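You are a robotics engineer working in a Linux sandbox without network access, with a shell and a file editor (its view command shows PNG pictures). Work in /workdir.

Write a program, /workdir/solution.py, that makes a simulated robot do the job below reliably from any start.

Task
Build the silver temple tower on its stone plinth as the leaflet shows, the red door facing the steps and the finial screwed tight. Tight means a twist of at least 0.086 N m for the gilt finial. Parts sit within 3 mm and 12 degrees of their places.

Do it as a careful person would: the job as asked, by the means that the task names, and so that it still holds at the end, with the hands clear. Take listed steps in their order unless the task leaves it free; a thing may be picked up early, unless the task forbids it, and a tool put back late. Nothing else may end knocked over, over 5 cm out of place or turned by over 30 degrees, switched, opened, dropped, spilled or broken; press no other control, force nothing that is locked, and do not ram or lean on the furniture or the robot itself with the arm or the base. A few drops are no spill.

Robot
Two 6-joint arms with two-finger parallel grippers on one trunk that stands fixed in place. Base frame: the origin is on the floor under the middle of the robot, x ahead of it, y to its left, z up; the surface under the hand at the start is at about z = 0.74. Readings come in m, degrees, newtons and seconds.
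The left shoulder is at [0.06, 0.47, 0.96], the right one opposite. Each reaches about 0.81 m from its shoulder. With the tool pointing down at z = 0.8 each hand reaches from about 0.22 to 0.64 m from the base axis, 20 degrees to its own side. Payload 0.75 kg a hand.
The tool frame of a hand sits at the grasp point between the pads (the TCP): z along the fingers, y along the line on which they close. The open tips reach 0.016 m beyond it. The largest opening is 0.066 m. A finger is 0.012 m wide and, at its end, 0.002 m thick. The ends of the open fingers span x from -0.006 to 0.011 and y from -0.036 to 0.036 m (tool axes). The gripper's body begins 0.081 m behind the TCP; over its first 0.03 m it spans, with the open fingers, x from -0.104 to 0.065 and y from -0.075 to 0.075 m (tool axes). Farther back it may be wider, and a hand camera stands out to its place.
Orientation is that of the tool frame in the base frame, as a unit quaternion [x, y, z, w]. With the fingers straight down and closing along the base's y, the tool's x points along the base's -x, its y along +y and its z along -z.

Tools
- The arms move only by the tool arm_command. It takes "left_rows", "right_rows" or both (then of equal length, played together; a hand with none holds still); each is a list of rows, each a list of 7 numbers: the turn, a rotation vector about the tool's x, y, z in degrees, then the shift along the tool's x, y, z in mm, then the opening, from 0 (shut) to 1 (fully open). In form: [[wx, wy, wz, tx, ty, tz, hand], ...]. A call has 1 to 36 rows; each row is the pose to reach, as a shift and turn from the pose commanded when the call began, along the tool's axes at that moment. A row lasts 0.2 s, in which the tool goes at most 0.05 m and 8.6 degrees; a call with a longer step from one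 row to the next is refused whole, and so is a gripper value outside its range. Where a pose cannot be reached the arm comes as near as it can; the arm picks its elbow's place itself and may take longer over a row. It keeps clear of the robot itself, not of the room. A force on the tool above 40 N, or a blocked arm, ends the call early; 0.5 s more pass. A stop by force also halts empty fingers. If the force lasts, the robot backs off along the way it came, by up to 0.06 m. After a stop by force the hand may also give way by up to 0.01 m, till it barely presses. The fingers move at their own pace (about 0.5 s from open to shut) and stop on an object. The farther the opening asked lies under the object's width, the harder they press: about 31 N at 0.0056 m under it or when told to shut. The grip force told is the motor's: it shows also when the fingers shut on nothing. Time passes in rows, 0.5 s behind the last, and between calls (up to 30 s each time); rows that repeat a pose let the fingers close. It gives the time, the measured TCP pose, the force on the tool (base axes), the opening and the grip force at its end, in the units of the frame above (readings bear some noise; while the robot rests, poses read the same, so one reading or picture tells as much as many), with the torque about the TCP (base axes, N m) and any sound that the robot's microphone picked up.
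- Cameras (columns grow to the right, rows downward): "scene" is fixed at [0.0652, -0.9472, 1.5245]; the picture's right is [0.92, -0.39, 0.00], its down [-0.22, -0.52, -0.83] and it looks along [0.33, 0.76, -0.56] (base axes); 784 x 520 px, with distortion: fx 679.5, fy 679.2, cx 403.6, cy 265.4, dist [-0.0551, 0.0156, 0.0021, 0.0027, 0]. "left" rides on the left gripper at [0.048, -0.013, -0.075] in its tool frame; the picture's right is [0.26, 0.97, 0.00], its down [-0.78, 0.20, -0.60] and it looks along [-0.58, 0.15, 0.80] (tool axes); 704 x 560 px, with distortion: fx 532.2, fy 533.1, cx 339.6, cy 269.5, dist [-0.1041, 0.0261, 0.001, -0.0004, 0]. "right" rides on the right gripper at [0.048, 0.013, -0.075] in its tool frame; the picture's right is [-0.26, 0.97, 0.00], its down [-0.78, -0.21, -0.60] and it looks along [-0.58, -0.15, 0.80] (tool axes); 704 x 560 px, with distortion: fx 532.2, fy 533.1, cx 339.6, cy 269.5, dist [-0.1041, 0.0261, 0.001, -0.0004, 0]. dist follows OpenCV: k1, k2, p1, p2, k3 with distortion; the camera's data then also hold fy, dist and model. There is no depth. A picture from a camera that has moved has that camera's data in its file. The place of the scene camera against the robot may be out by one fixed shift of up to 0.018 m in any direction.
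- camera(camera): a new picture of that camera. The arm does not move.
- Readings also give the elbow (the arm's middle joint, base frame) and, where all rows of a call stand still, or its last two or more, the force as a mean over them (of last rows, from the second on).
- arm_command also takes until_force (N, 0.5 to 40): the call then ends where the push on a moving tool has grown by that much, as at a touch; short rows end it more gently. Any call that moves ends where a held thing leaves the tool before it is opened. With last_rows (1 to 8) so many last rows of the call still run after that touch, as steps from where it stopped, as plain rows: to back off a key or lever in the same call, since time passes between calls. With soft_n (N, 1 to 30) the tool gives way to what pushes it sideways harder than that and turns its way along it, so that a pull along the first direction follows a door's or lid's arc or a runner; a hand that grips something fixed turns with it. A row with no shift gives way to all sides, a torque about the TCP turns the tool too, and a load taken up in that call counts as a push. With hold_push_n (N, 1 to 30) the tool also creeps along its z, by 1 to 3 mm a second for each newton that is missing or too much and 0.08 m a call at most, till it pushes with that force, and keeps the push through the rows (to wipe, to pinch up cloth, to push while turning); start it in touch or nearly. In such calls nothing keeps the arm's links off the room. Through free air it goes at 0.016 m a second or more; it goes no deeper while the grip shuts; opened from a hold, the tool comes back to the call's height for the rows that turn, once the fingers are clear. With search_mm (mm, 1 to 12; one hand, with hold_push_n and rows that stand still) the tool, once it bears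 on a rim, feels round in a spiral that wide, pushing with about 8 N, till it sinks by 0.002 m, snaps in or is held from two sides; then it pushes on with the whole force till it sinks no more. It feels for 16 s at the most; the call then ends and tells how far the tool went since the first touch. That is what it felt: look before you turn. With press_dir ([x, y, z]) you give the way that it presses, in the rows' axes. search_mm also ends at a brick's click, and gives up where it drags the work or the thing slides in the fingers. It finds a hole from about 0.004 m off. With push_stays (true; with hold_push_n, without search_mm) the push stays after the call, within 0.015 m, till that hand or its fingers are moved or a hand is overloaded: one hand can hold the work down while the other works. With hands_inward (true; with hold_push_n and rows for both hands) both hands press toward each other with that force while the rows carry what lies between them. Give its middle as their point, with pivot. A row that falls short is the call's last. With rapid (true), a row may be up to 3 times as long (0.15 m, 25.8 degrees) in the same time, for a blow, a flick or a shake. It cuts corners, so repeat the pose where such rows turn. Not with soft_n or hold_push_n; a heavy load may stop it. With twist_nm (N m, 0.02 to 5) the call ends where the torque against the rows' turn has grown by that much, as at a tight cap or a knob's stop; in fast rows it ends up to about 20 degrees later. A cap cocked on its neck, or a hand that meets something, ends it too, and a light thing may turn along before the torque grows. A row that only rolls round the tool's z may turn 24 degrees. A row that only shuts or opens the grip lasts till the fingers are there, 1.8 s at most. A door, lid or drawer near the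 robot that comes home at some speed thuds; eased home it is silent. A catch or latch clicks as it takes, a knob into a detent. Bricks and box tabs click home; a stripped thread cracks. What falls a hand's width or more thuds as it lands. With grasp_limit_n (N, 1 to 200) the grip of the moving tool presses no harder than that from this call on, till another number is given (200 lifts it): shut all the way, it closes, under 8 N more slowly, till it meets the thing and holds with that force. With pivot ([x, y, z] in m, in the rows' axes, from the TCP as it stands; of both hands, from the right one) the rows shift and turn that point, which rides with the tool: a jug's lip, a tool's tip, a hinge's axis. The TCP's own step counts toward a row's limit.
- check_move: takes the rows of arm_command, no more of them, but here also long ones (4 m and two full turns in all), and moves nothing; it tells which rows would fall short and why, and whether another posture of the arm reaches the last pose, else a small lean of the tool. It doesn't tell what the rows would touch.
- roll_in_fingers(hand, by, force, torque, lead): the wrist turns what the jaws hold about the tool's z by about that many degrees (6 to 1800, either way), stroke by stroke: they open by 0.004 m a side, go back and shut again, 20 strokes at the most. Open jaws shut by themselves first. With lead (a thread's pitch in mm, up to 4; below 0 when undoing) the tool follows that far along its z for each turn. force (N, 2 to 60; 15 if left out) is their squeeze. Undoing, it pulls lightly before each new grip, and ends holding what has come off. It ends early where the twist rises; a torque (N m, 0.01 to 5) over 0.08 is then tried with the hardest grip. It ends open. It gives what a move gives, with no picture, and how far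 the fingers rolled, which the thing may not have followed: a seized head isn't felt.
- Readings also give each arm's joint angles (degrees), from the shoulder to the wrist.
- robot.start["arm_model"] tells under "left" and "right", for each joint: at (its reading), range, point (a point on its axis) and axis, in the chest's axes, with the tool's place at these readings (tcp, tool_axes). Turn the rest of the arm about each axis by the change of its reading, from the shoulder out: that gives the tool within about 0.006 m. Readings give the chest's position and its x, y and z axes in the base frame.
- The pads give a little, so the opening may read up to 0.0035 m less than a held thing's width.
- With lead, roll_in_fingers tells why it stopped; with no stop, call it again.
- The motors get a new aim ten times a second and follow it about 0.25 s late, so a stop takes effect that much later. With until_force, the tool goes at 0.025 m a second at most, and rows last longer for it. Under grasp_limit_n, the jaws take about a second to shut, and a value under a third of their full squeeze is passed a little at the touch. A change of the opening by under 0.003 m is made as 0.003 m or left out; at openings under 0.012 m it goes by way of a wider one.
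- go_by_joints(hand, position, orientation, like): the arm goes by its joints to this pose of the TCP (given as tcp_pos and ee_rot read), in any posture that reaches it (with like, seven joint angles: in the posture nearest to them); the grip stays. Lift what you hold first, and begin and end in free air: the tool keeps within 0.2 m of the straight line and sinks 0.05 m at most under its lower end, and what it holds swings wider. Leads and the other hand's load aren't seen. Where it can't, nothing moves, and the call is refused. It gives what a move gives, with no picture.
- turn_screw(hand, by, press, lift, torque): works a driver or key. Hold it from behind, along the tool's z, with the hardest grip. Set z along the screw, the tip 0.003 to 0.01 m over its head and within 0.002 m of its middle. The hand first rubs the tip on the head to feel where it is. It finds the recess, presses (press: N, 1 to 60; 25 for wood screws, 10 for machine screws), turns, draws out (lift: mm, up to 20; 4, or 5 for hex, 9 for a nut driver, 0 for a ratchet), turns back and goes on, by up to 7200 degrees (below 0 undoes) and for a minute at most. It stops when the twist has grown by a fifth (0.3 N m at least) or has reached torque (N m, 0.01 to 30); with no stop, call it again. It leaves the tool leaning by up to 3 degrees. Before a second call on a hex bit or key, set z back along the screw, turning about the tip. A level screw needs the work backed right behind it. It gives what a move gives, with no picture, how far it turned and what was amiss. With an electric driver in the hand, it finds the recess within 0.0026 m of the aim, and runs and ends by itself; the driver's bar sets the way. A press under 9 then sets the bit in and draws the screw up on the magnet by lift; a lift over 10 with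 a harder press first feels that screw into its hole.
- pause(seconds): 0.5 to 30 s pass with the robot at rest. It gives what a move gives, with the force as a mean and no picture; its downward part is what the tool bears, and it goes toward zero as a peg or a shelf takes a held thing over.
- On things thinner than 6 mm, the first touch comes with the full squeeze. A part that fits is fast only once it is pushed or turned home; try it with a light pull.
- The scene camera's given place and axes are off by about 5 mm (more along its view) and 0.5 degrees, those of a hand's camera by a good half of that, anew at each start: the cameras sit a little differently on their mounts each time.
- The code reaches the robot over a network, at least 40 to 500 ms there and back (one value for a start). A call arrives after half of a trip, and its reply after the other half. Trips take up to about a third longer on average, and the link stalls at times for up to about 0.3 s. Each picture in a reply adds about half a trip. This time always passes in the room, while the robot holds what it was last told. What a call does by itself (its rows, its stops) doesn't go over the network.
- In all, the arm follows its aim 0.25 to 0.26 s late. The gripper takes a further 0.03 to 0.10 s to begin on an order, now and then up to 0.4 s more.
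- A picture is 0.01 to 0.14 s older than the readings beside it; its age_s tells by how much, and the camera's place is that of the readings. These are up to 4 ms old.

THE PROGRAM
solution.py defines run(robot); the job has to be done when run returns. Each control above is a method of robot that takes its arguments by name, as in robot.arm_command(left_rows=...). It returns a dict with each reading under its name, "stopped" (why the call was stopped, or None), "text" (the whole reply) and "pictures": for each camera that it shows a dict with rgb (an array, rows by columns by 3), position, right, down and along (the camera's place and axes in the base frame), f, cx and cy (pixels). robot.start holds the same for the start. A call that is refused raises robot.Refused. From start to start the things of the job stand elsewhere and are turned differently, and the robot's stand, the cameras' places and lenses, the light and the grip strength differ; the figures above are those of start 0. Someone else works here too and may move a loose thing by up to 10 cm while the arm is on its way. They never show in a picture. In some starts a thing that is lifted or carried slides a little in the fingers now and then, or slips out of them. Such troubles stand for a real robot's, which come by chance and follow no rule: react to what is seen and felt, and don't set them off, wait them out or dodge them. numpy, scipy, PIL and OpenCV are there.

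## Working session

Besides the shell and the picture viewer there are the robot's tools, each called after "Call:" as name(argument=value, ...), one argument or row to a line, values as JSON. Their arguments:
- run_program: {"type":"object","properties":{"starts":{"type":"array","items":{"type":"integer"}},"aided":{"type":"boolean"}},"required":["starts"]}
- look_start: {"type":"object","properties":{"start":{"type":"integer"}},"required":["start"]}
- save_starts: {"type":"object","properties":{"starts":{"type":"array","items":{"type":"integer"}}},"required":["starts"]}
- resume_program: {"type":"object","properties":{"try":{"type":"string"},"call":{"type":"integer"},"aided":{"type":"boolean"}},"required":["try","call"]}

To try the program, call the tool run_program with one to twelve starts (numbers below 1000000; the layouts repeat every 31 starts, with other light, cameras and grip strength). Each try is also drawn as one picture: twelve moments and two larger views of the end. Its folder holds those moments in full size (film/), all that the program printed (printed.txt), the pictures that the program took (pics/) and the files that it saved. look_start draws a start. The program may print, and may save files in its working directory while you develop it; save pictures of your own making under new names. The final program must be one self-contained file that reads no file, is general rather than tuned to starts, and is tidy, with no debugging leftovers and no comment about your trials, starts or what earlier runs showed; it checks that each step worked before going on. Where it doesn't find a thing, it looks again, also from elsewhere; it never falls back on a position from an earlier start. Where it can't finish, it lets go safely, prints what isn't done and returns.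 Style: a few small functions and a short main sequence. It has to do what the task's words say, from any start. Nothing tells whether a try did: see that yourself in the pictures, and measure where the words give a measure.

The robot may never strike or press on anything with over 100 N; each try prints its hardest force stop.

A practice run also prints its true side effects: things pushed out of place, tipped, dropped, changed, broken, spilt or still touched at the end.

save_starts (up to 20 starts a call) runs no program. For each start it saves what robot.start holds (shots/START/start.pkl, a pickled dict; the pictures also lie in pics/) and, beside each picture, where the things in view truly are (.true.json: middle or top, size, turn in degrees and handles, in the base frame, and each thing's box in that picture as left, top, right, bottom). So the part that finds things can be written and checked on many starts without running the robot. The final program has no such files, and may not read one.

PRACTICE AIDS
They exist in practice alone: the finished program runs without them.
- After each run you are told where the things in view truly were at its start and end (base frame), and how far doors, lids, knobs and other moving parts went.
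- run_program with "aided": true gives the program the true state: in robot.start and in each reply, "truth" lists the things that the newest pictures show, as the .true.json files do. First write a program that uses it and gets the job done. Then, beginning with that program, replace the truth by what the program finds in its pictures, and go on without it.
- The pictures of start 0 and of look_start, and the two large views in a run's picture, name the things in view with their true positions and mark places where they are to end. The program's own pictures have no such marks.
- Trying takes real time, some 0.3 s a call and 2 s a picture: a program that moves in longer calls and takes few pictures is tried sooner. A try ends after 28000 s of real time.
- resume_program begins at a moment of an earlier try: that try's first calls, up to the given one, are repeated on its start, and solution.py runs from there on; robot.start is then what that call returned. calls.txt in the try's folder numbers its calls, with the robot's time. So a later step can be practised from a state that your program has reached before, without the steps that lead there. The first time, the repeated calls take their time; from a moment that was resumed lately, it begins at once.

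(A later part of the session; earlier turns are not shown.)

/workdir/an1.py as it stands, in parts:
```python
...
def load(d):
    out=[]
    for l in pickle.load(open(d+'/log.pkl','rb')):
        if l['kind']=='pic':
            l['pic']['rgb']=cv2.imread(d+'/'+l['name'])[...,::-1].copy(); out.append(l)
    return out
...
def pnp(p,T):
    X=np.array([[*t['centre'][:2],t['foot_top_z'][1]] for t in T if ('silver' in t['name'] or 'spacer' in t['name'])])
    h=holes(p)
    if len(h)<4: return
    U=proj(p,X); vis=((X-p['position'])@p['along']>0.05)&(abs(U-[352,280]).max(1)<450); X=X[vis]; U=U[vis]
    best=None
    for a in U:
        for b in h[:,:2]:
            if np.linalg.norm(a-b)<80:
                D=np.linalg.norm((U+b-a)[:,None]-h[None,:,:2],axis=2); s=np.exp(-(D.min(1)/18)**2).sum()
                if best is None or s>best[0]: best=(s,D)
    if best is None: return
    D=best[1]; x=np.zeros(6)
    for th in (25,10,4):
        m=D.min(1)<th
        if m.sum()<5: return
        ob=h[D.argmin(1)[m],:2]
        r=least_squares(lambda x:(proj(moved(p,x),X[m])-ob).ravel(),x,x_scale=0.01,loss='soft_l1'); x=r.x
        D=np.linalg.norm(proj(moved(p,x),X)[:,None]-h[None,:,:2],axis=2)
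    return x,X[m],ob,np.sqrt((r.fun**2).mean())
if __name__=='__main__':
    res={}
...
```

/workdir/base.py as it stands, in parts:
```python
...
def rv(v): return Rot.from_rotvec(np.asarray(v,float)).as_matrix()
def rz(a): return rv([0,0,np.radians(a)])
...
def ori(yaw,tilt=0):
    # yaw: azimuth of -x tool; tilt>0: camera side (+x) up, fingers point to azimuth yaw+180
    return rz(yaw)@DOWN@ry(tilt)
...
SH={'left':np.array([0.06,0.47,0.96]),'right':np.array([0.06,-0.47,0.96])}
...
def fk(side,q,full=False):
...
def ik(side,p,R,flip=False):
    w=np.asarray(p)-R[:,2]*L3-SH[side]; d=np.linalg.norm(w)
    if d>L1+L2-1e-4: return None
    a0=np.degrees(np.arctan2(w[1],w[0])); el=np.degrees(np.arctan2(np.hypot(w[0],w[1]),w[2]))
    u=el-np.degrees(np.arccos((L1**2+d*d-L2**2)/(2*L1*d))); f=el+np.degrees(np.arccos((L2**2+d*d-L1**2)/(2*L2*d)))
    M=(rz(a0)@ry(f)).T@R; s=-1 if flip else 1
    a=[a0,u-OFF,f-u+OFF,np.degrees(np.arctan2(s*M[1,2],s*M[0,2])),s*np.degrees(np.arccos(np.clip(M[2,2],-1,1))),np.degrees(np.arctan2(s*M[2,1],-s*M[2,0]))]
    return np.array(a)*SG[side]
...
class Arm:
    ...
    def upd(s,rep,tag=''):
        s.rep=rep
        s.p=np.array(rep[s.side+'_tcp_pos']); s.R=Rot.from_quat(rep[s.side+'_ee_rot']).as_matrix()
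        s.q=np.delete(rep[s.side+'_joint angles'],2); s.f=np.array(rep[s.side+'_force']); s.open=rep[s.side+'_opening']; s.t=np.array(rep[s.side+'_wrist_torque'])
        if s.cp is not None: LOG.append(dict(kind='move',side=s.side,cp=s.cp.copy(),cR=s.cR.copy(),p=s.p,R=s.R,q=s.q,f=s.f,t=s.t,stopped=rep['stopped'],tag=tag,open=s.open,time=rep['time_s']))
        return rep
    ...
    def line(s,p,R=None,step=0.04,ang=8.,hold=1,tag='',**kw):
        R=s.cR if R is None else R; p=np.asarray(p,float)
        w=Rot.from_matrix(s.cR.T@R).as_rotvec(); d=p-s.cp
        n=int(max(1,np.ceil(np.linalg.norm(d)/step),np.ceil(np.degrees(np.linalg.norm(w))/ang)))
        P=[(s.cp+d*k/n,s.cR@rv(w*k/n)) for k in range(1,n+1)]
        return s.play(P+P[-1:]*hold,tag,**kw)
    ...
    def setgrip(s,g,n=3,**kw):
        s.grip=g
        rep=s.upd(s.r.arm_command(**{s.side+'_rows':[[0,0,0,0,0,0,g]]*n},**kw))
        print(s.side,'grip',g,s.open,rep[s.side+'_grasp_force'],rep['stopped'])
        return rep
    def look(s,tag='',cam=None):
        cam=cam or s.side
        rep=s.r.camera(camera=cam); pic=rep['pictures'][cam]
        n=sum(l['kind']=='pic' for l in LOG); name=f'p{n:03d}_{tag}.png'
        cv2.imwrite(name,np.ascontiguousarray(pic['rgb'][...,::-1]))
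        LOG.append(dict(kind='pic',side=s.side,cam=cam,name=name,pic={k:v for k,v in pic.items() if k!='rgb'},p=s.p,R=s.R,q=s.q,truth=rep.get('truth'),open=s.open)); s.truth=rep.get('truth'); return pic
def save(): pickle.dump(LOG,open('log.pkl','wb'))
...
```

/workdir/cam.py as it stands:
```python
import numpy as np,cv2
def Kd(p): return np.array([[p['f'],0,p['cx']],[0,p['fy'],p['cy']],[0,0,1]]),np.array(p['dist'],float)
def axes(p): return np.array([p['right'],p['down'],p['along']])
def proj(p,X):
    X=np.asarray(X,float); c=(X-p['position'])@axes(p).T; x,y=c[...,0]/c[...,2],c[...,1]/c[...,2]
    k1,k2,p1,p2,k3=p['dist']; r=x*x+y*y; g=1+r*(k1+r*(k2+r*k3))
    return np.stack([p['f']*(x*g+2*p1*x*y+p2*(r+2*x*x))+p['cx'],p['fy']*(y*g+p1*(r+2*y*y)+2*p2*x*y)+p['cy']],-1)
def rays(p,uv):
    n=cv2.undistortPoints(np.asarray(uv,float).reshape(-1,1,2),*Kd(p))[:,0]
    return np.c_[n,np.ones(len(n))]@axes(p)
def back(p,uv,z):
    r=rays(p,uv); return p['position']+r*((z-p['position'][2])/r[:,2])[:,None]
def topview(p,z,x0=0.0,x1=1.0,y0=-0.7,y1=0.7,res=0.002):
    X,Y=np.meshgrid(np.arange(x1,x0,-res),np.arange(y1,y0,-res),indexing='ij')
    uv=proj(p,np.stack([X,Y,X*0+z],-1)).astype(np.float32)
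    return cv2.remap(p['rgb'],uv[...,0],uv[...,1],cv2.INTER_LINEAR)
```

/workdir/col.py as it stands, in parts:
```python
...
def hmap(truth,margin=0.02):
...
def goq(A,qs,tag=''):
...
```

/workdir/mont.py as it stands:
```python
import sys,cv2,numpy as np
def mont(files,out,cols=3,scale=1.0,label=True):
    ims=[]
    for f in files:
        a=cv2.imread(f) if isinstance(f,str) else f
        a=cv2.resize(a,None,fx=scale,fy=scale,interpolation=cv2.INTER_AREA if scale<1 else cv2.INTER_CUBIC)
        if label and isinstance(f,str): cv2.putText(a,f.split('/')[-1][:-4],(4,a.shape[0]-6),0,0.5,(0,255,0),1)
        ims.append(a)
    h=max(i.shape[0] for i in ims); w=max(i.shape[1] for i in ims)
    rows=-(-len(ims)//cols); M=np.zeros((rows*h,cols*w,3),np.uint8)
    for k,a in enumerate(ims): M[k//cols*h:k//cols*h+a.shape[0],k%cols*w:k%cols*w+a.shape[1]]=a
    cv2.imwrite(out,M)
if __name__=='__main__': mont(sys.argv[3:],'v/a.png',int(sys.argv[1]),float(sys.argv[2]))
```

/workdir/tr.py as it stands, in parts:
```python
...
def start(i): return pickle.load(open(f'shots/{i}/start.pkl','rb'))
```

```bash
cd /workdir
cat > e4.py <<'E'
def run(robot):
    L=Arm(robot,'left'); R=Arm(robot,'right'); R.verbose=False
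    truth=robot.start['truth']; H=hmap(truth)
    t=[t for t in truth if t['name']=='stone plinth'][0]; a=np.radians(t['yaw']-90); c=np.array(t['centre'])-0.009*np.array([np.cos(a),np.sin(a),0]); print(c)
    goq(L,[ik('left',L.cp,L.cR),np.array([5,-35,110,0,80,0.])])
    A=R; Rm=ori(t['yaw']+180+180,36); print(ik('right',[c[0],c[1],0.99],Rm))
    A.verbose=True
    q0=ik('right',[c[0],c[1],0.99],Rm)
    goq(A,[ik('right',A.cp,A.cR),q0-[0,15,0,0,0,0],q0]); A.look('over')
    A.line([c[0],c[1],0.80],step=0.02); A.look('down')
    A.setgrip(0); A.look('grip')
    for k in range(4):
        A.line(A.cp+[-0.025,-0.02,0],step=0.008); A.look('drag')
        print([(t['centre'],t['yaw'],t['tilt']) for t in A.truth if t['name']=='stone plinth'])
    A.setgrip(1); A.line(A.cp+[0,0,0.2],step=0.02)
    A.look('end'); 
    A.upd(robot.go_by_joints(hand='right',position=A.p.tolist(),orientation=Rot.from_matrix(A.R).as_quat().tolist())); print(A.p,A.q,A.rep['time_s'])
    save()
E
cat base.py col.py e4.py > solution.py
```

```text
(no output)
```

Call:
run_program(
  starts=[27],
  aided=true,
)

```text
start 27: the program ran to its end; ended at 29 s after 20 calls; force stops 0; side effects: none; picture: runs/008_start27/film.png
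truly, at the start (base frame, m): stone plinth middle [0.565, -0.025, 0.851], turned -156.0 degrees; silver terrace middle [0.54, -0.219, 0.747], turned 119.0 degrees; silver shrine room middle [0.624, 0.308, 0.755], turned -9.0 degrees; widest silver roof middle [0.473, 0.256, 0.748], turned 170.0 degrees; gilt spacer middle [0.434, 0.14, 0.745], turned -115.0 degrees; wide silver roof middle [0.423, -0.091, 0.748], turned 19.0 degrees; gilt spacer middle [0.422, 0.333, 0.745], turned -159.0 degrees; medium silver roof middle [0.582, 0.203, 0.748], turned 170.0 degrees; gilt spacer middle [0.329, -0.205, 0.745], turned 171.0 degrees; narrow silver roof middle [0.344, -0.018, 0.748], turned -95.0 degrees; gilt spacer middle [0.427, 0.381, 0.745], turned -18.0 degrees; narrowest silver roof middle [0.488, 0.137, 0.748], turned -43.0 degrees; silver crown block middle [0.435, 0.095, 0.745], turned -153.0 degrees; gilt finial middle [0.462, -0.202, 0.749], turned 14.0 degrees; red polish stick middle [0.309, -0.37, 0.767], turned -100.0 degrees; yellow calico mop middle [0.375, -0.355, 0.748], turned -90.0 degrees
truly, at the end (base frame, m): stone plinth middle [0.476, -0.11, 0.851], turned -160.0 degrees; silver terrace middle [0.54, -0.219, 0.747], turned 119.0 degrees; silver shrine room middle [0.624, 0.308, 0.755], turned -9.0 degrees; widest silver roof middle [0.473, 0.256, 0.748], turned 170.0 degrees; gilt spacer middle [0.434, 0.14, 0.745], turned -115.0 degrees; wide silver roof middle [0.39, -0.109, 0.748], turned 20.0 degrees; gilt spacer middle [0.422, 0.333, 0.745], turned -159.0 degrees; medium silver roof middle [0.582, 0.203, 0.748], turned 170.0 degrees; gilt spacer middle [0.329, -0.205, 0.745], turned 171.0 degrees; narrow silver roof middle [0.344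, -0.018, 0.748], turned -95.0 degrees; gilt spacer middle [0.427, 0.381, 0.745], turned -18.0 degrees; narrowest silver roof middle [0.488, 0.137, 0.748], turned -43.0 degrees; silver crown block middle [0.435, 0.095, 0.745], turned -153.0 degrees; gilt finial middle [0.462, -0.202, 0.749], turned 14.0 degrees; yellow calico mop middle [0.375, -0.355, 0.748], turned -90.0 degrees; leaflet middle [0.765, -0.002, 0.873], turned -91.0 degrees
[ 0.5687 -0.0332  0.851 ]
left  t 2.3 p [0.3126 0.449  1.1343] err [ 2.2  0.9 -2.2] q [  3.8 -34.1 109.7   1.2  80.3  -1. ] f [10.  -0.7  8.8]
[  44.108    47.0578   36.944   -13.1895   62.3288 -157.2902]
right  t 7.0 p [ 0.5018 -0.0547  1.1194] err [-4.1 -1.5  2.4] q [  46.3   29.1   44.8  -10.1   69.1 -108.3] f [-20.4 -20.7 -12.4]
right  t 9.8 p [ 0.5681 -0.0336  0.9945] err [-0.6 -0.4  4.5] q [  44.    47.    36.3  -12.7   62.9 -157.7] f [-15.  -14.5  -2.7]
right  t 12.9 p [ 0.5712 -0.032   0.811 ] err [ 2.5  1.2 11. ] q [  44.    55.4   56.2  -20.5   35.1 -146.5] f [3.9 4.6 5.4]
right grip 0 0.0041 32.8 None
right  t 16.8 p [ 0.5474 -0.0442  0.8092] err [3.7 9.  9.2] q [  44.7   49.4   69.   -25.3   27.8 -140.8] f [22.9 23.2  1.1]
[([0.548, -0.047, 0.851], -158.0, 0)]
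right  t 19.0 p [ 0.5228 -0.0645  0.8077] err [4.1 8.7 7.7] q [  45.    44.    80.2  -31.1   23.  -134. ] f [20.8 21.5 -0.1]
[([0.524, -0.068, 0.851], -158.0, 0)]
right  t 21.1 p [ 0.4982 -0.0848  0.8067] err [4.5 8.4 6.7] q [  45.3   39.1   90.1  -38.9   19.1 -125.5] f [18.5 20.   0.2]
[([0.5, -0.089, 0.851], -159.0, 0)]
right  t 23.1 p [ 0.4736 -0.1055  0.8058] err [4.9 7.7 5.8] q [  45.7   34.8   99.   -48.9   16.3 -114.5] f [16.4 18.  -0.7]
[([0.476, -0.11, 0.851], -160.0, 0)]
right grip 1 0.0661 0.0 None
right  t 28.2 p [ 0.4665 -0.1129  0.9822] err [ -2.2   0.3 -17.8] q [  45.9   17.4   88.3  -18.2   43.6 -148.6] f [-1.4 -1.  -9.9]
[ 0.4661 -0.1133  0.981 ] [  45.8   17.5   88.3  -18.1   43.7 -148.6] 29.3
```

```bash
cd /workdir
python3 mont.py 3 0.7 runs/008_start27/p00[012]*.png
```

```text
(no output)
```

View /workdir/v/a.png

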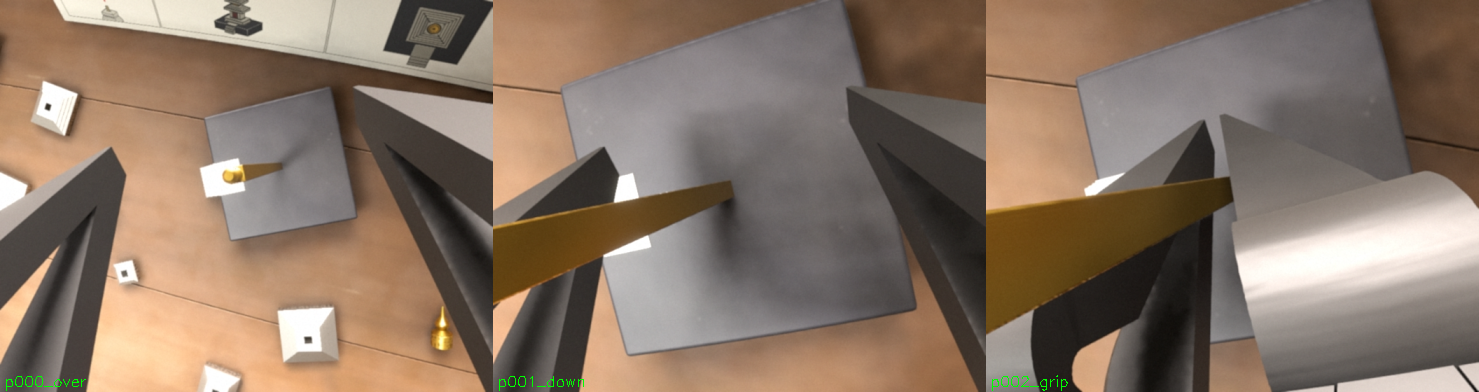

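```bash
mkdir -p /workdir/src; cd /workdir; cat > src/a_head.py <<'E'
"""Builds the silver temple tower: threads each part onto the plinth's rod, then screws the finial on.

Lengths are in metres, angles in degrees, poses are 4x4 matrices in the base frame. The arms'
readings are some degrees out, so each arm is first calibrated on the holes of the parts.
"""
import itertools
from dataclasses import dataclass, field

import cv2
import numpy as np
from scipy.optimize import least_squares, linear_sum_assignment
from scipy.spatial.transform import Rotation

E
cat > src/b_geom.py <<'E'

# ---------------------------------------------------------------- poses and kinematics

def spin(axis, degrees):
    """Turn about the axis 0, 1 or 2; an array of angles gives an array of poses."""
    angle = np.radians(degrees)
    i, j = (axis + 1) % 3, (axis + 2) % 3
    pose = np.zeros(np.shape(angle) + (4, 4)) + np.eye(4)
    pose[..., i, i] = pose[..., j, j] = np.cos(angle)
    pose[..., j, i], pose[..., i, j] = np.sin(angle), -np.sin(angle)
    return pose


def shift(x=0.0, y=0.0, z=0.0):
    pose = np.eye(4)
    pose[:3, 3] = x, y, z
    return pose


def nudge(six):
    """Pose from a shift and a rotation vector."""
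    pose = shift(*six[:3])
    pose[:3, :3] = cv2.Rodrigues(np.radians(six[3:6]))[0]
    return pose


def between(a, b):
    """Shift and rotation vector that lead from pose a to pose b, along a's axes."""
    step = np.linalg.inv(a) @ b
    return np.r_[step[:3, 3], Rotation.from_matrix(step[:3, :3]).as_rotvec(degrees=True)]


def carry(pose, points):
    return np.asarray(points) @ np.swapaxes(pose[..., :3, :3], -1, -2) + pose[..., None, :3, 3]


def standing(x, y, yaw, z=TABLE):
    return shift(x, y, z) @ spin(2, yaw)


def yaw_of(pose):
    return np.degrees(np.arctan2(pose[1, 0], pose[0, 0]))


def wrap(degrees, period=360):
    return (degrees + period / 2) % period - period / 2


def pointing(azimuth, tilt):
    """Tool turn with level pads; with a tilt above 0 the fingers lean toward the azimuth, camera on top."""
    return spin(2, azimuth) @ spin(0, 180) @ spin(1, tilt)


def links(side, joints):
    """Poses of the forearm's end and of the tool, relative to the shoulder."""
    q = np.moveaxis(np.asarray(joints) * SENSE[side], -1, 0)
    wrist = (spin(2, q[0]) @ spin(1, q[1] + CRANK) @ shift(z=UPPER_ARM)
             @ spin(1, q[2] - CRANK) @ shift(z=FOREARM))
    return wrist, wrist @ spin(2, q[3]) @ spin(1, q[4]) @ spin(2, q[5]) @ shift(z=HAND)


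def solve(side, tool):
    """Joint angles for a tool pose relative to the shoulder; out of reach the elbow comes out straight."""
    x, y, z = (tool @ [0, 0, -HAND, 1])[:3]
    far = np.linalg.norm([x, y, z])
    waist, line = np.degrees([np.arctan2(y, x), np.arctan2(np.hypot(x, y), z)])
    odd = UPPER_ARM ** 2 - FOREARM ** 2
    cosines = [(far ** 2 + odd) / (2 * UPPER_ARM * far), (far ** 2 - odd) / (2 * FOREARM * far)]
    up, down = np.degrees(np.arccos(np.clip(cosines, -1, 1)))
    m = (spin(2, waist) @ spin(1, line + down)).T @ tool
    wrist = np.arctan2(m[1, 2], m[0, 2]), np.arccos(np.clip(m[2, 2], -1, 1)), np.arctan2(m[2, 1], -m[2, 0])
    return np.r_[waist, line - up - CRANK, up + down + CRANK, np.degrees(wrist)] * SENSE[side]

E
cat > src/a_const.py <<'E'
TABLE = 0.74
UPPER_ARM, FOREARM, HAND, CRANK = 0.30594, 0.3, 0.2, 11.31
SENSE = {"left": np.array([-1, 1, 1, -1, 1, -1]), "right": np.ones(6)}

E
cat > meas.py <<'E'
import pickle,numpy as np,cv2,warnings
warnings.simplefilter('ignore')
from an1 import load,pnp,moved,holes
from cam import *; from tr import truth
from base import *
from scipy.optimize import least_squares
res=pickle.load(open('pnp.pkl','rb'))
def campose(l,x):
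    side=l['side']; q=l['q']; p0,R0=fk(side,q); p1,R1=fk(side,q+x[:6])
    B=rv(np.radians(np.r_[x[9:11],0])); p1=SH[side]+B@(p1-SH[side])+x[6:9]/1000; R1=B@R1
    dR=R1@R0.T; pic=l['pic']; A=axes(pic).T
    o=dict(pic); o['position']=p1+dR@(pic['position']-p0+R0@x[11:14]/1000); o['right'],o['down'],o['along']=(dR@A@rv(np.radians(x[14:]))).T
    return o
sig=np.array([3]*6+[20]*3+[2]*2+[2,2,2,.3,.3,.3])
out={}
for n in res:
    LL=load(f'runs/006_start{n}')
    for side in('left','right'):
        D=[r for r in res[n] if r[0]['side']==side]
        x=least_squares(lambda x:np.concatenate([(proj(campose(l,x),X)-ob).ravel() for l,_,X,ob in D]+[x/sig*0.5]),np.zeros(17)).x
        for l in LL:
            if l['side']==side:
                p=campose(l,x); p.pop('rgb'); out[f'runs/006_start{n}/'+l['name']]=(n,side,p)
pickle.dump(out,open('calpics.pkl','wb'))
E
python3 meas.py; cat > vis1.py <<'E'
import pickle,numpy as np,cv2
from cam import *; from tr import truth; from mont import mont
from base import rz
C=pickle.load(open('calpics.pkl','rb'))
def pic(f): p=dict(C[f][2]); p['rgb']=cv2.imread(f); return p
def rect(p,c,yaw,z,half,res):
    g=np.arange(-half,half,res)+res/2; X,Y=np.meshgrid(g,-g); P=np.stack([X,Y,X*0],-1)@rz(yaw).T+[c[0],c[1],z]
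    uv=proj(p,P).astype(np.float32); return cv2.remap(p['rgb'],uv[...,0],uv[...,1],cv2.INTER_CUBIC)
if __name__=='__main__':
  ims=[]
  for name in['silver terrace','silver shrine room','widest silver roof','wide silver roof','medium silver roof','narrow silver roof','narrowest silver roof','silver crown block','gilt finial']:
    for f in [f for f in C if name.replace(' ','_') in f][:2]:
        t=[t for t in truth(C[f][0]) if t['name']==name][0]
        a=rect(pic(f),t['centre'],t['yaw'],t['foot_top_z'][1] if 'fin' not in name else .7485,.032,.0002)
        for k in range(-30,31,5): cv2.line(a,(160+k*5,310 if k%10 else 300),(160+k*5,320),(0,255,0),1)
        ims.append(a)
  mont(ims,'v/a.png',6)
E
python3 vis1.py
```

```text
(no output)
```

View /workdir/v/a.png

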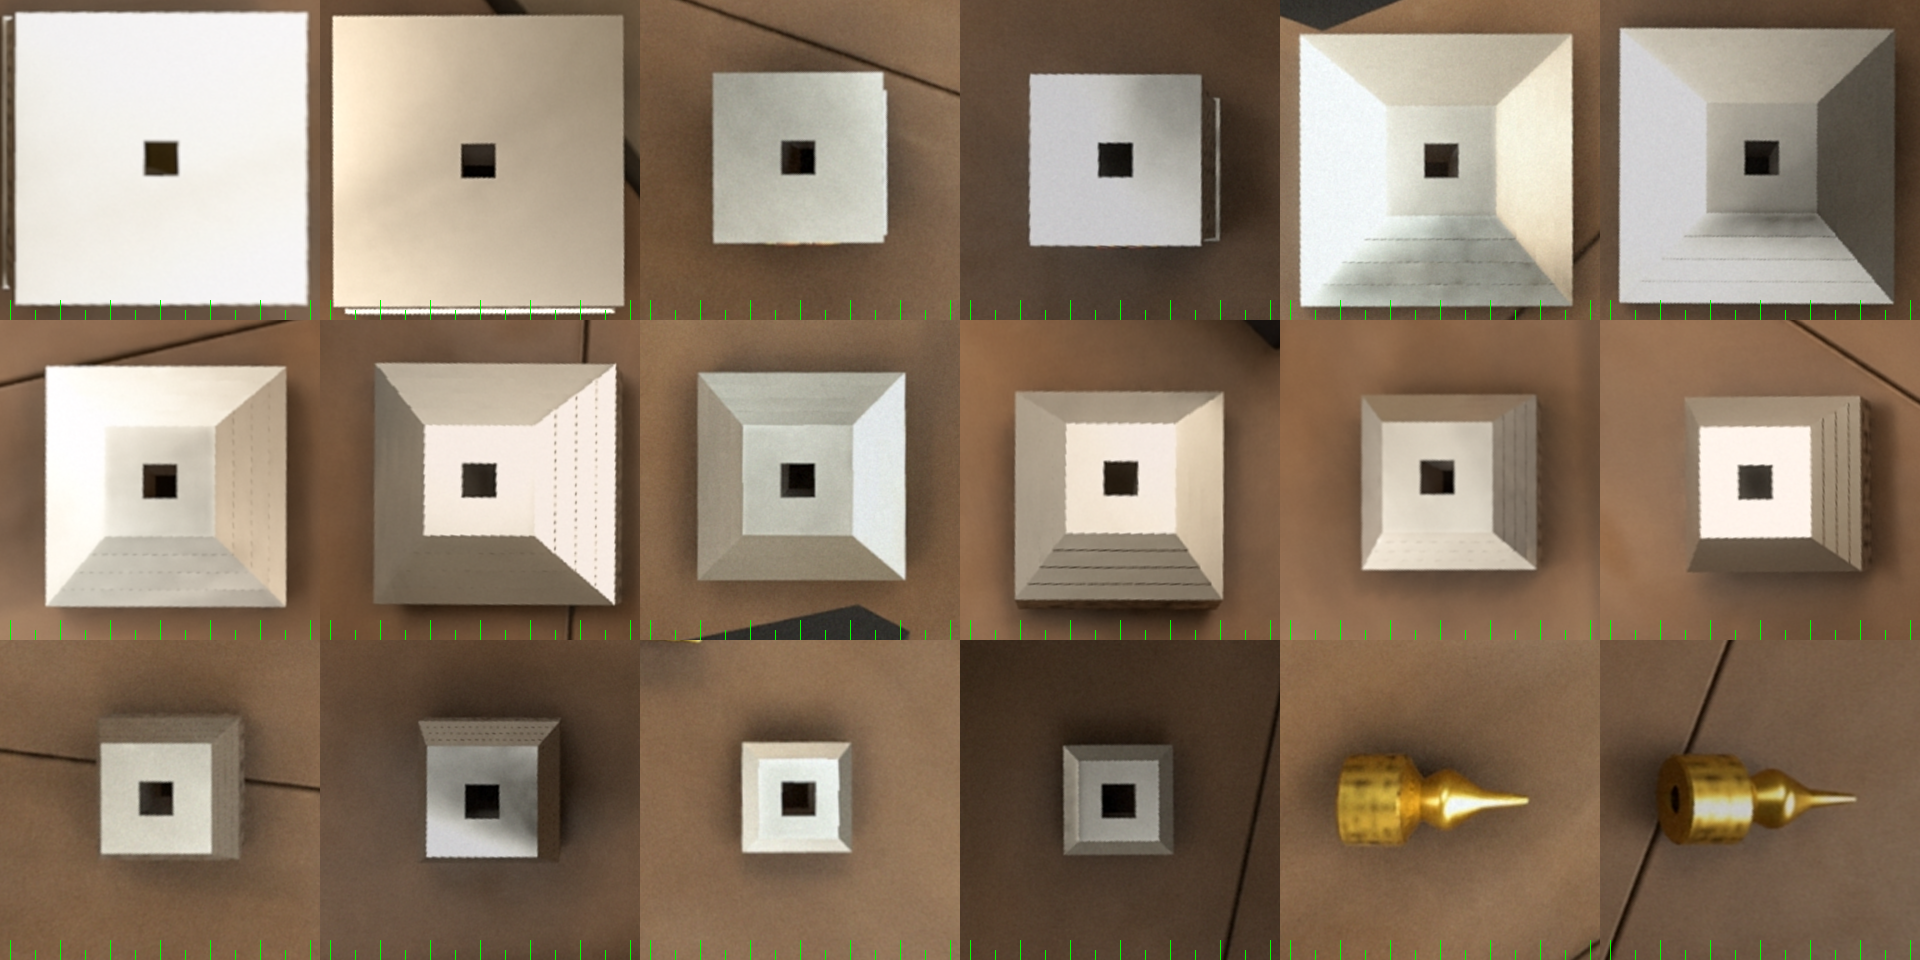

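```bash
cd /workdir
cat > fing.py <<'E'
import pickle,numpy as np,cv2
from cam import *; from mont import mont
from base import *
C=pickle.load(open('calpics.pkl','rb'))
ims=[]
for n,side in((1,'left'),(14,'right'),(5,'right')):
    l=[l for l in pickle.load(open(f'runs/006_start{n}/log.pkl','rb')) if l['kind']=='pic' and l['side']==side][3]
    p=dict(l['pic']); p['position']=l['R'].T@(p['position']-l['p'])
    off={(1,'left'):[.17,-.66,-2.7],(14,'right'):[-1.9,-2.1,-1.2],(5,'right'):[3.15,3.1,-2.6]}[n,side]
    print(p['position'],l['R'].T@p['along'],l['open'])
    p['position']=p['position']+np.array(off)/1000
    for k in('right','down','along'): p[k]=l['R'].T@p[k]
    im=cv2.imread(f'runs/006_start{n}/'+l['name'])
    for s in(-1,1):
        X,Z=np.meshgrid(np.arange(-.03,.03,.0002),np.arange(-.04,.03,.0002)); uv=proj(p,np.stack([X,X*0+s*.033,Z],-1)).astype(np.float32)
        a=(255*(cv2.remap(im,uv[...,0],uv[...,1],1)/255.)**.6).astype(np.uint8)
        for k in range(0,350,50): cv2.line(a,(k,0),(k,350),(0,120,0),1); cv2.line(a,(0,k),(350,k),(0,120,0),1)
        cv2.circle(a,(150,200),3,(0,0,255)); ims.append(a)
mont(ims,'v/a.png',6)
E
python3 fing.py
```

```text
[ 0.0479 -0.0125 -0.0744] [-0.5743  0.1536  0.8042] 0.0659
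[ 0.0494  0.0136 -0.0749] [-0.5763 -0.1542  0.8025] 0.0661
[ 0.0474  0.0122 -0.0754] [-0.5761 -0.1515  0.8032] 0.0659
```

View /workdir/v/a.png

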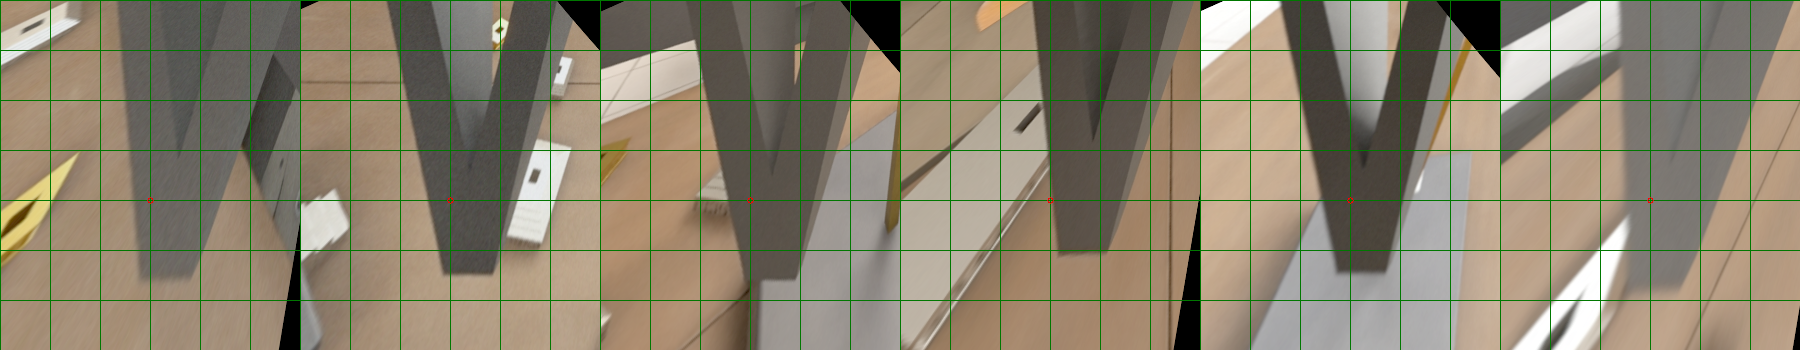

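```bash
cd /workdir && ls -la . src runs && cat src/*.py
```

```text
.:
total 424
drwxr-xr-x  8 agent agent   4096 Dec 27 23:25 .
drwxr-xr-x 22 root  root    4096 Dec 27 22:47 ..
-rw-r--r--  1 agent agent   3061 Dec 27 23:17 an1.py
-rw-r--r--  1 agent agent   2343 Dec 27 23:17 an2.py
-rw-r--r--  1 agent agent   1344 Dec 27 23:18 an3.py
-rw-r--r--  1 agent agent   4980 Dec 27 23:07 base.py
-rw-r--r--  1 agent agent  72363 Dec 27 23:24 calpics.pkl
-rw-r--r--  1 agent agent    976 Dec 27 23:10 cam.py
-rw-r--r--  1 agent agent   2722 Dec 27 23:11 col.py
-rw-r--r--  1 agent agent   1499 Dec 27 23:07 e1.py
-rw-r--r--  1 agent agent   1475 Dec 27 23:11 e2.py
-rw-r--r--  1 agent agent    950 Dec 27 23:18 e3.py
-rw-r--r--  1 agent agent   1059 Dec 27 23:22 e4.py
-rw-r--r--  1 agent agent   1119 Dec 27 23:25 fing.py
-rw-r--r--  1 agent agent   1131 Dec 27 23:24 meas.py
-rw-r--r--  1 agent agent    745 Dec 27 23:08 mont.py
drwxr-xr-x  2 agent agent   4096 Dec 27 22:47 pics
-rw-r--r--  1 agent agent 243121 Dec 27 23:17 pnp.pkl
drwxr-xr-x 10 agent agent   4096 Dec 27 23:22 runs
drwxr-xr-x 33 agent agent   4096 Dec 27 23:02 shots
-rw-r--r--  1 agent agent   8761 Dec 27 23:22 solution.py
drwxr-xr-x  2 agent agent   4096 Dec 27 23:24 src
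drwxr-xr-x  3 agent agent   4096 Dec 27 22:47 start0
-rw-r--r--  1 agent agent    324 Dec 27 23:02 tr.py
drwxr-xr-x  2 agent agent   4096 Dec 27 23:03 v
-rw-r--r--  1 agent agent   1063 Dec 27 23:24 vis1.py

runs:
total 40
drwxr-xr-x 10 agent agent 4096 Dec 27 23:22 .
drwxr-xr-x  8 agent agent 4096 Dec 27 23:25 ..
drwxr-xr-x  3 agent agent 4096 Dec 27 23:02 003_start2
drwxr-xr-x  4 agent agent 4096 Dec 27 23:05 004_start0
drwxr-xr-x  4 agent agent 4096 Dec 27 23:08 005_start0
drwxr-xr-x  4 agent agent 4096 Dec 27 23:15 006_start1
drwxr-xr-x  4 agent agent 4096 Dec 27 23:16 006_start14
drwxr-xr-x  4 agent agent 4096 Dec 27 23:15 006_start5
drwxr-xr-x  4 agent agent 4096 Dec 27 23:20 007_start1
drwxr-xr-x  4 agent agent 4096 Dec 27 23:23 008_start27

src:
total 20
drwxr-xr-x 2 agent agent 4096 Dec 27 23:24 .
drwxr-xr-x 8 agent agent 4096 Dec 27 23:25 ..
-rw-r--r-- 1 agent agent  144 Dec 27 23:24 a_const.py
-rw-r--r-- 1 agent agent  491 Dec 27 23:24 a_head.py
-rw-r--r-- 1 agent agent 2670 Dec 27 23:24 b_geom.py
TABLE = 0.74
UPPER_ARM, FOREARM, HAND, CRANK = 0.30594, 0.3, 0.2, 11.31
SENSE = {"left": np.array([-1, 1, 1, -1, 1, -1]), "right": np.ones(6)}

"""Builds the silver temple tower: threads each part onto the plinth's rod, then screws the finial on.

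Lengths are in metres, angles in degrees, poses are 4x4 matrices in the base frame. The arms'
readings are some degrees out, so each arm is first calibrated on the holes of the parts.
"""
import itertools
from dataclasses import dataclass, field

import cv2
import numpy as np
from scipy.optimize import least_squares, linear_sum_assignment
from scipy.spatial.transform import Rotation


# ---------------------------------------------------------------- poses and kinematics

def spin(axis, degrees):
    """Turn about the axis 0, 1 or 2; an array of angles gives an array of poses."""
    angle = np.radians(degrees)
    i, j = (axis + 1) % 3, (axis + 2) % 3
    pose = np.zeros(np.shape(angle) + (4, 4)) + np.eye(4)
    pose[..., i, i] = pose[..., j, j] = np.cos(angle)
    pose[..., j, i], pose[..., i, j] = np.sin(angle), -np.sin(angle)
    return pose


def shift(x=0.0, y=0.0, z=0.0):
    pose = np.eye(4)
    pose[:3, 3] = x, y, z
    return pose


def nudge(six):
    """Pose from a shift and a rotation vector."""
    pose = shift(*six[:3])
    pose[:3, :3] = cv2.Rodrigues(np.radians(six[3:6]))[0]
    return pose


def between(a, b):
    """Shift and rotation vector that lead from pose a to pose b, along a's axes."""
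    step = np.linalg.inv(a) @ b
    return np.r_[step[:3, 3], Rotation.from_matrix(step[:3, :3]).as_rotvec(degrees=True)]


def carry(pose, points):
    return np.asarray(points) @ np.swapaxes(pose[..., :3, :3], -1, -2) + pose[..., None, :3, 3]


def standing(x, y, yaw, z=TABLE):
    return shift(x, y, z) @ spin(2, yaw)


def yaw_of(pose):
    return np.degrees(np.arctan2(pose[1, 0], pose[0, 0]))


def wrap(degrees, period=360):
    return (degrees + period / 2) % period - period / 2


def pointing(azimuth, tilt):
    """Tool turn with level pads; with a tilt above 0 the fingers lean toward the azimuth, camera on top."""
    return spin(2, azimuth) @ spin(0, 180) @ spin(1, tilt)


def links(side, joints):
    """Poses of the forearm's end and of the tool, relative to the shoulder."""
    q = np.moveaxis(np.asarray(joints) * SENSE[side], -1, 0)
    wrist = (spin(2, q[0]) @ spin(1, q[1] + CRANK) @ shift(z=UPPER_ARM)
             @ spin(1, q[2] - CRANK) @ shift(z=FOREARM))
    return wrist, wrist @ spin(2, q[3]) @ spin(1, q[4]) @ spin(2, q[5]) @ shift(z=HAND)


def solve(side, tool):
    """Joint angles for a tool pose relative to the shoulder; out of reach the elbow comes out straight."""
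    x, y, z = (tool @ [0, 0, -HAND, 1])[:3]
    far = np.linalg.norm([x, y, z])
    waist, line = np.degrees([np.arctan2(y, x), np.arctan2(np.hypot(x, y), z)])
    odd = UPPER_ARM ** 2 - FOREARM ** 2
    cosines = [(far ** 2 + odd) / (2 * UPPER_ARM * far), (far ** 2 - odd) / (2 * FOREARM * far)]
    up, down = np.degrees(np.arccos(np.clip(cosines, -1, 1)))
    m = (spin(2, waist) @ spin(1, line + down)).T @ tool
    wrist = np.arctan2(m[1, 2], m[0, 2]), np.arccos(np.clip(m[2, 2], -1, 1)), np.arctan2(m[2, 1], -m[2, 0])
    return np.r_[waist, line - up - CRANK, up + down + CRANK, np.degrees(wrist)] * SENSE[side]
```

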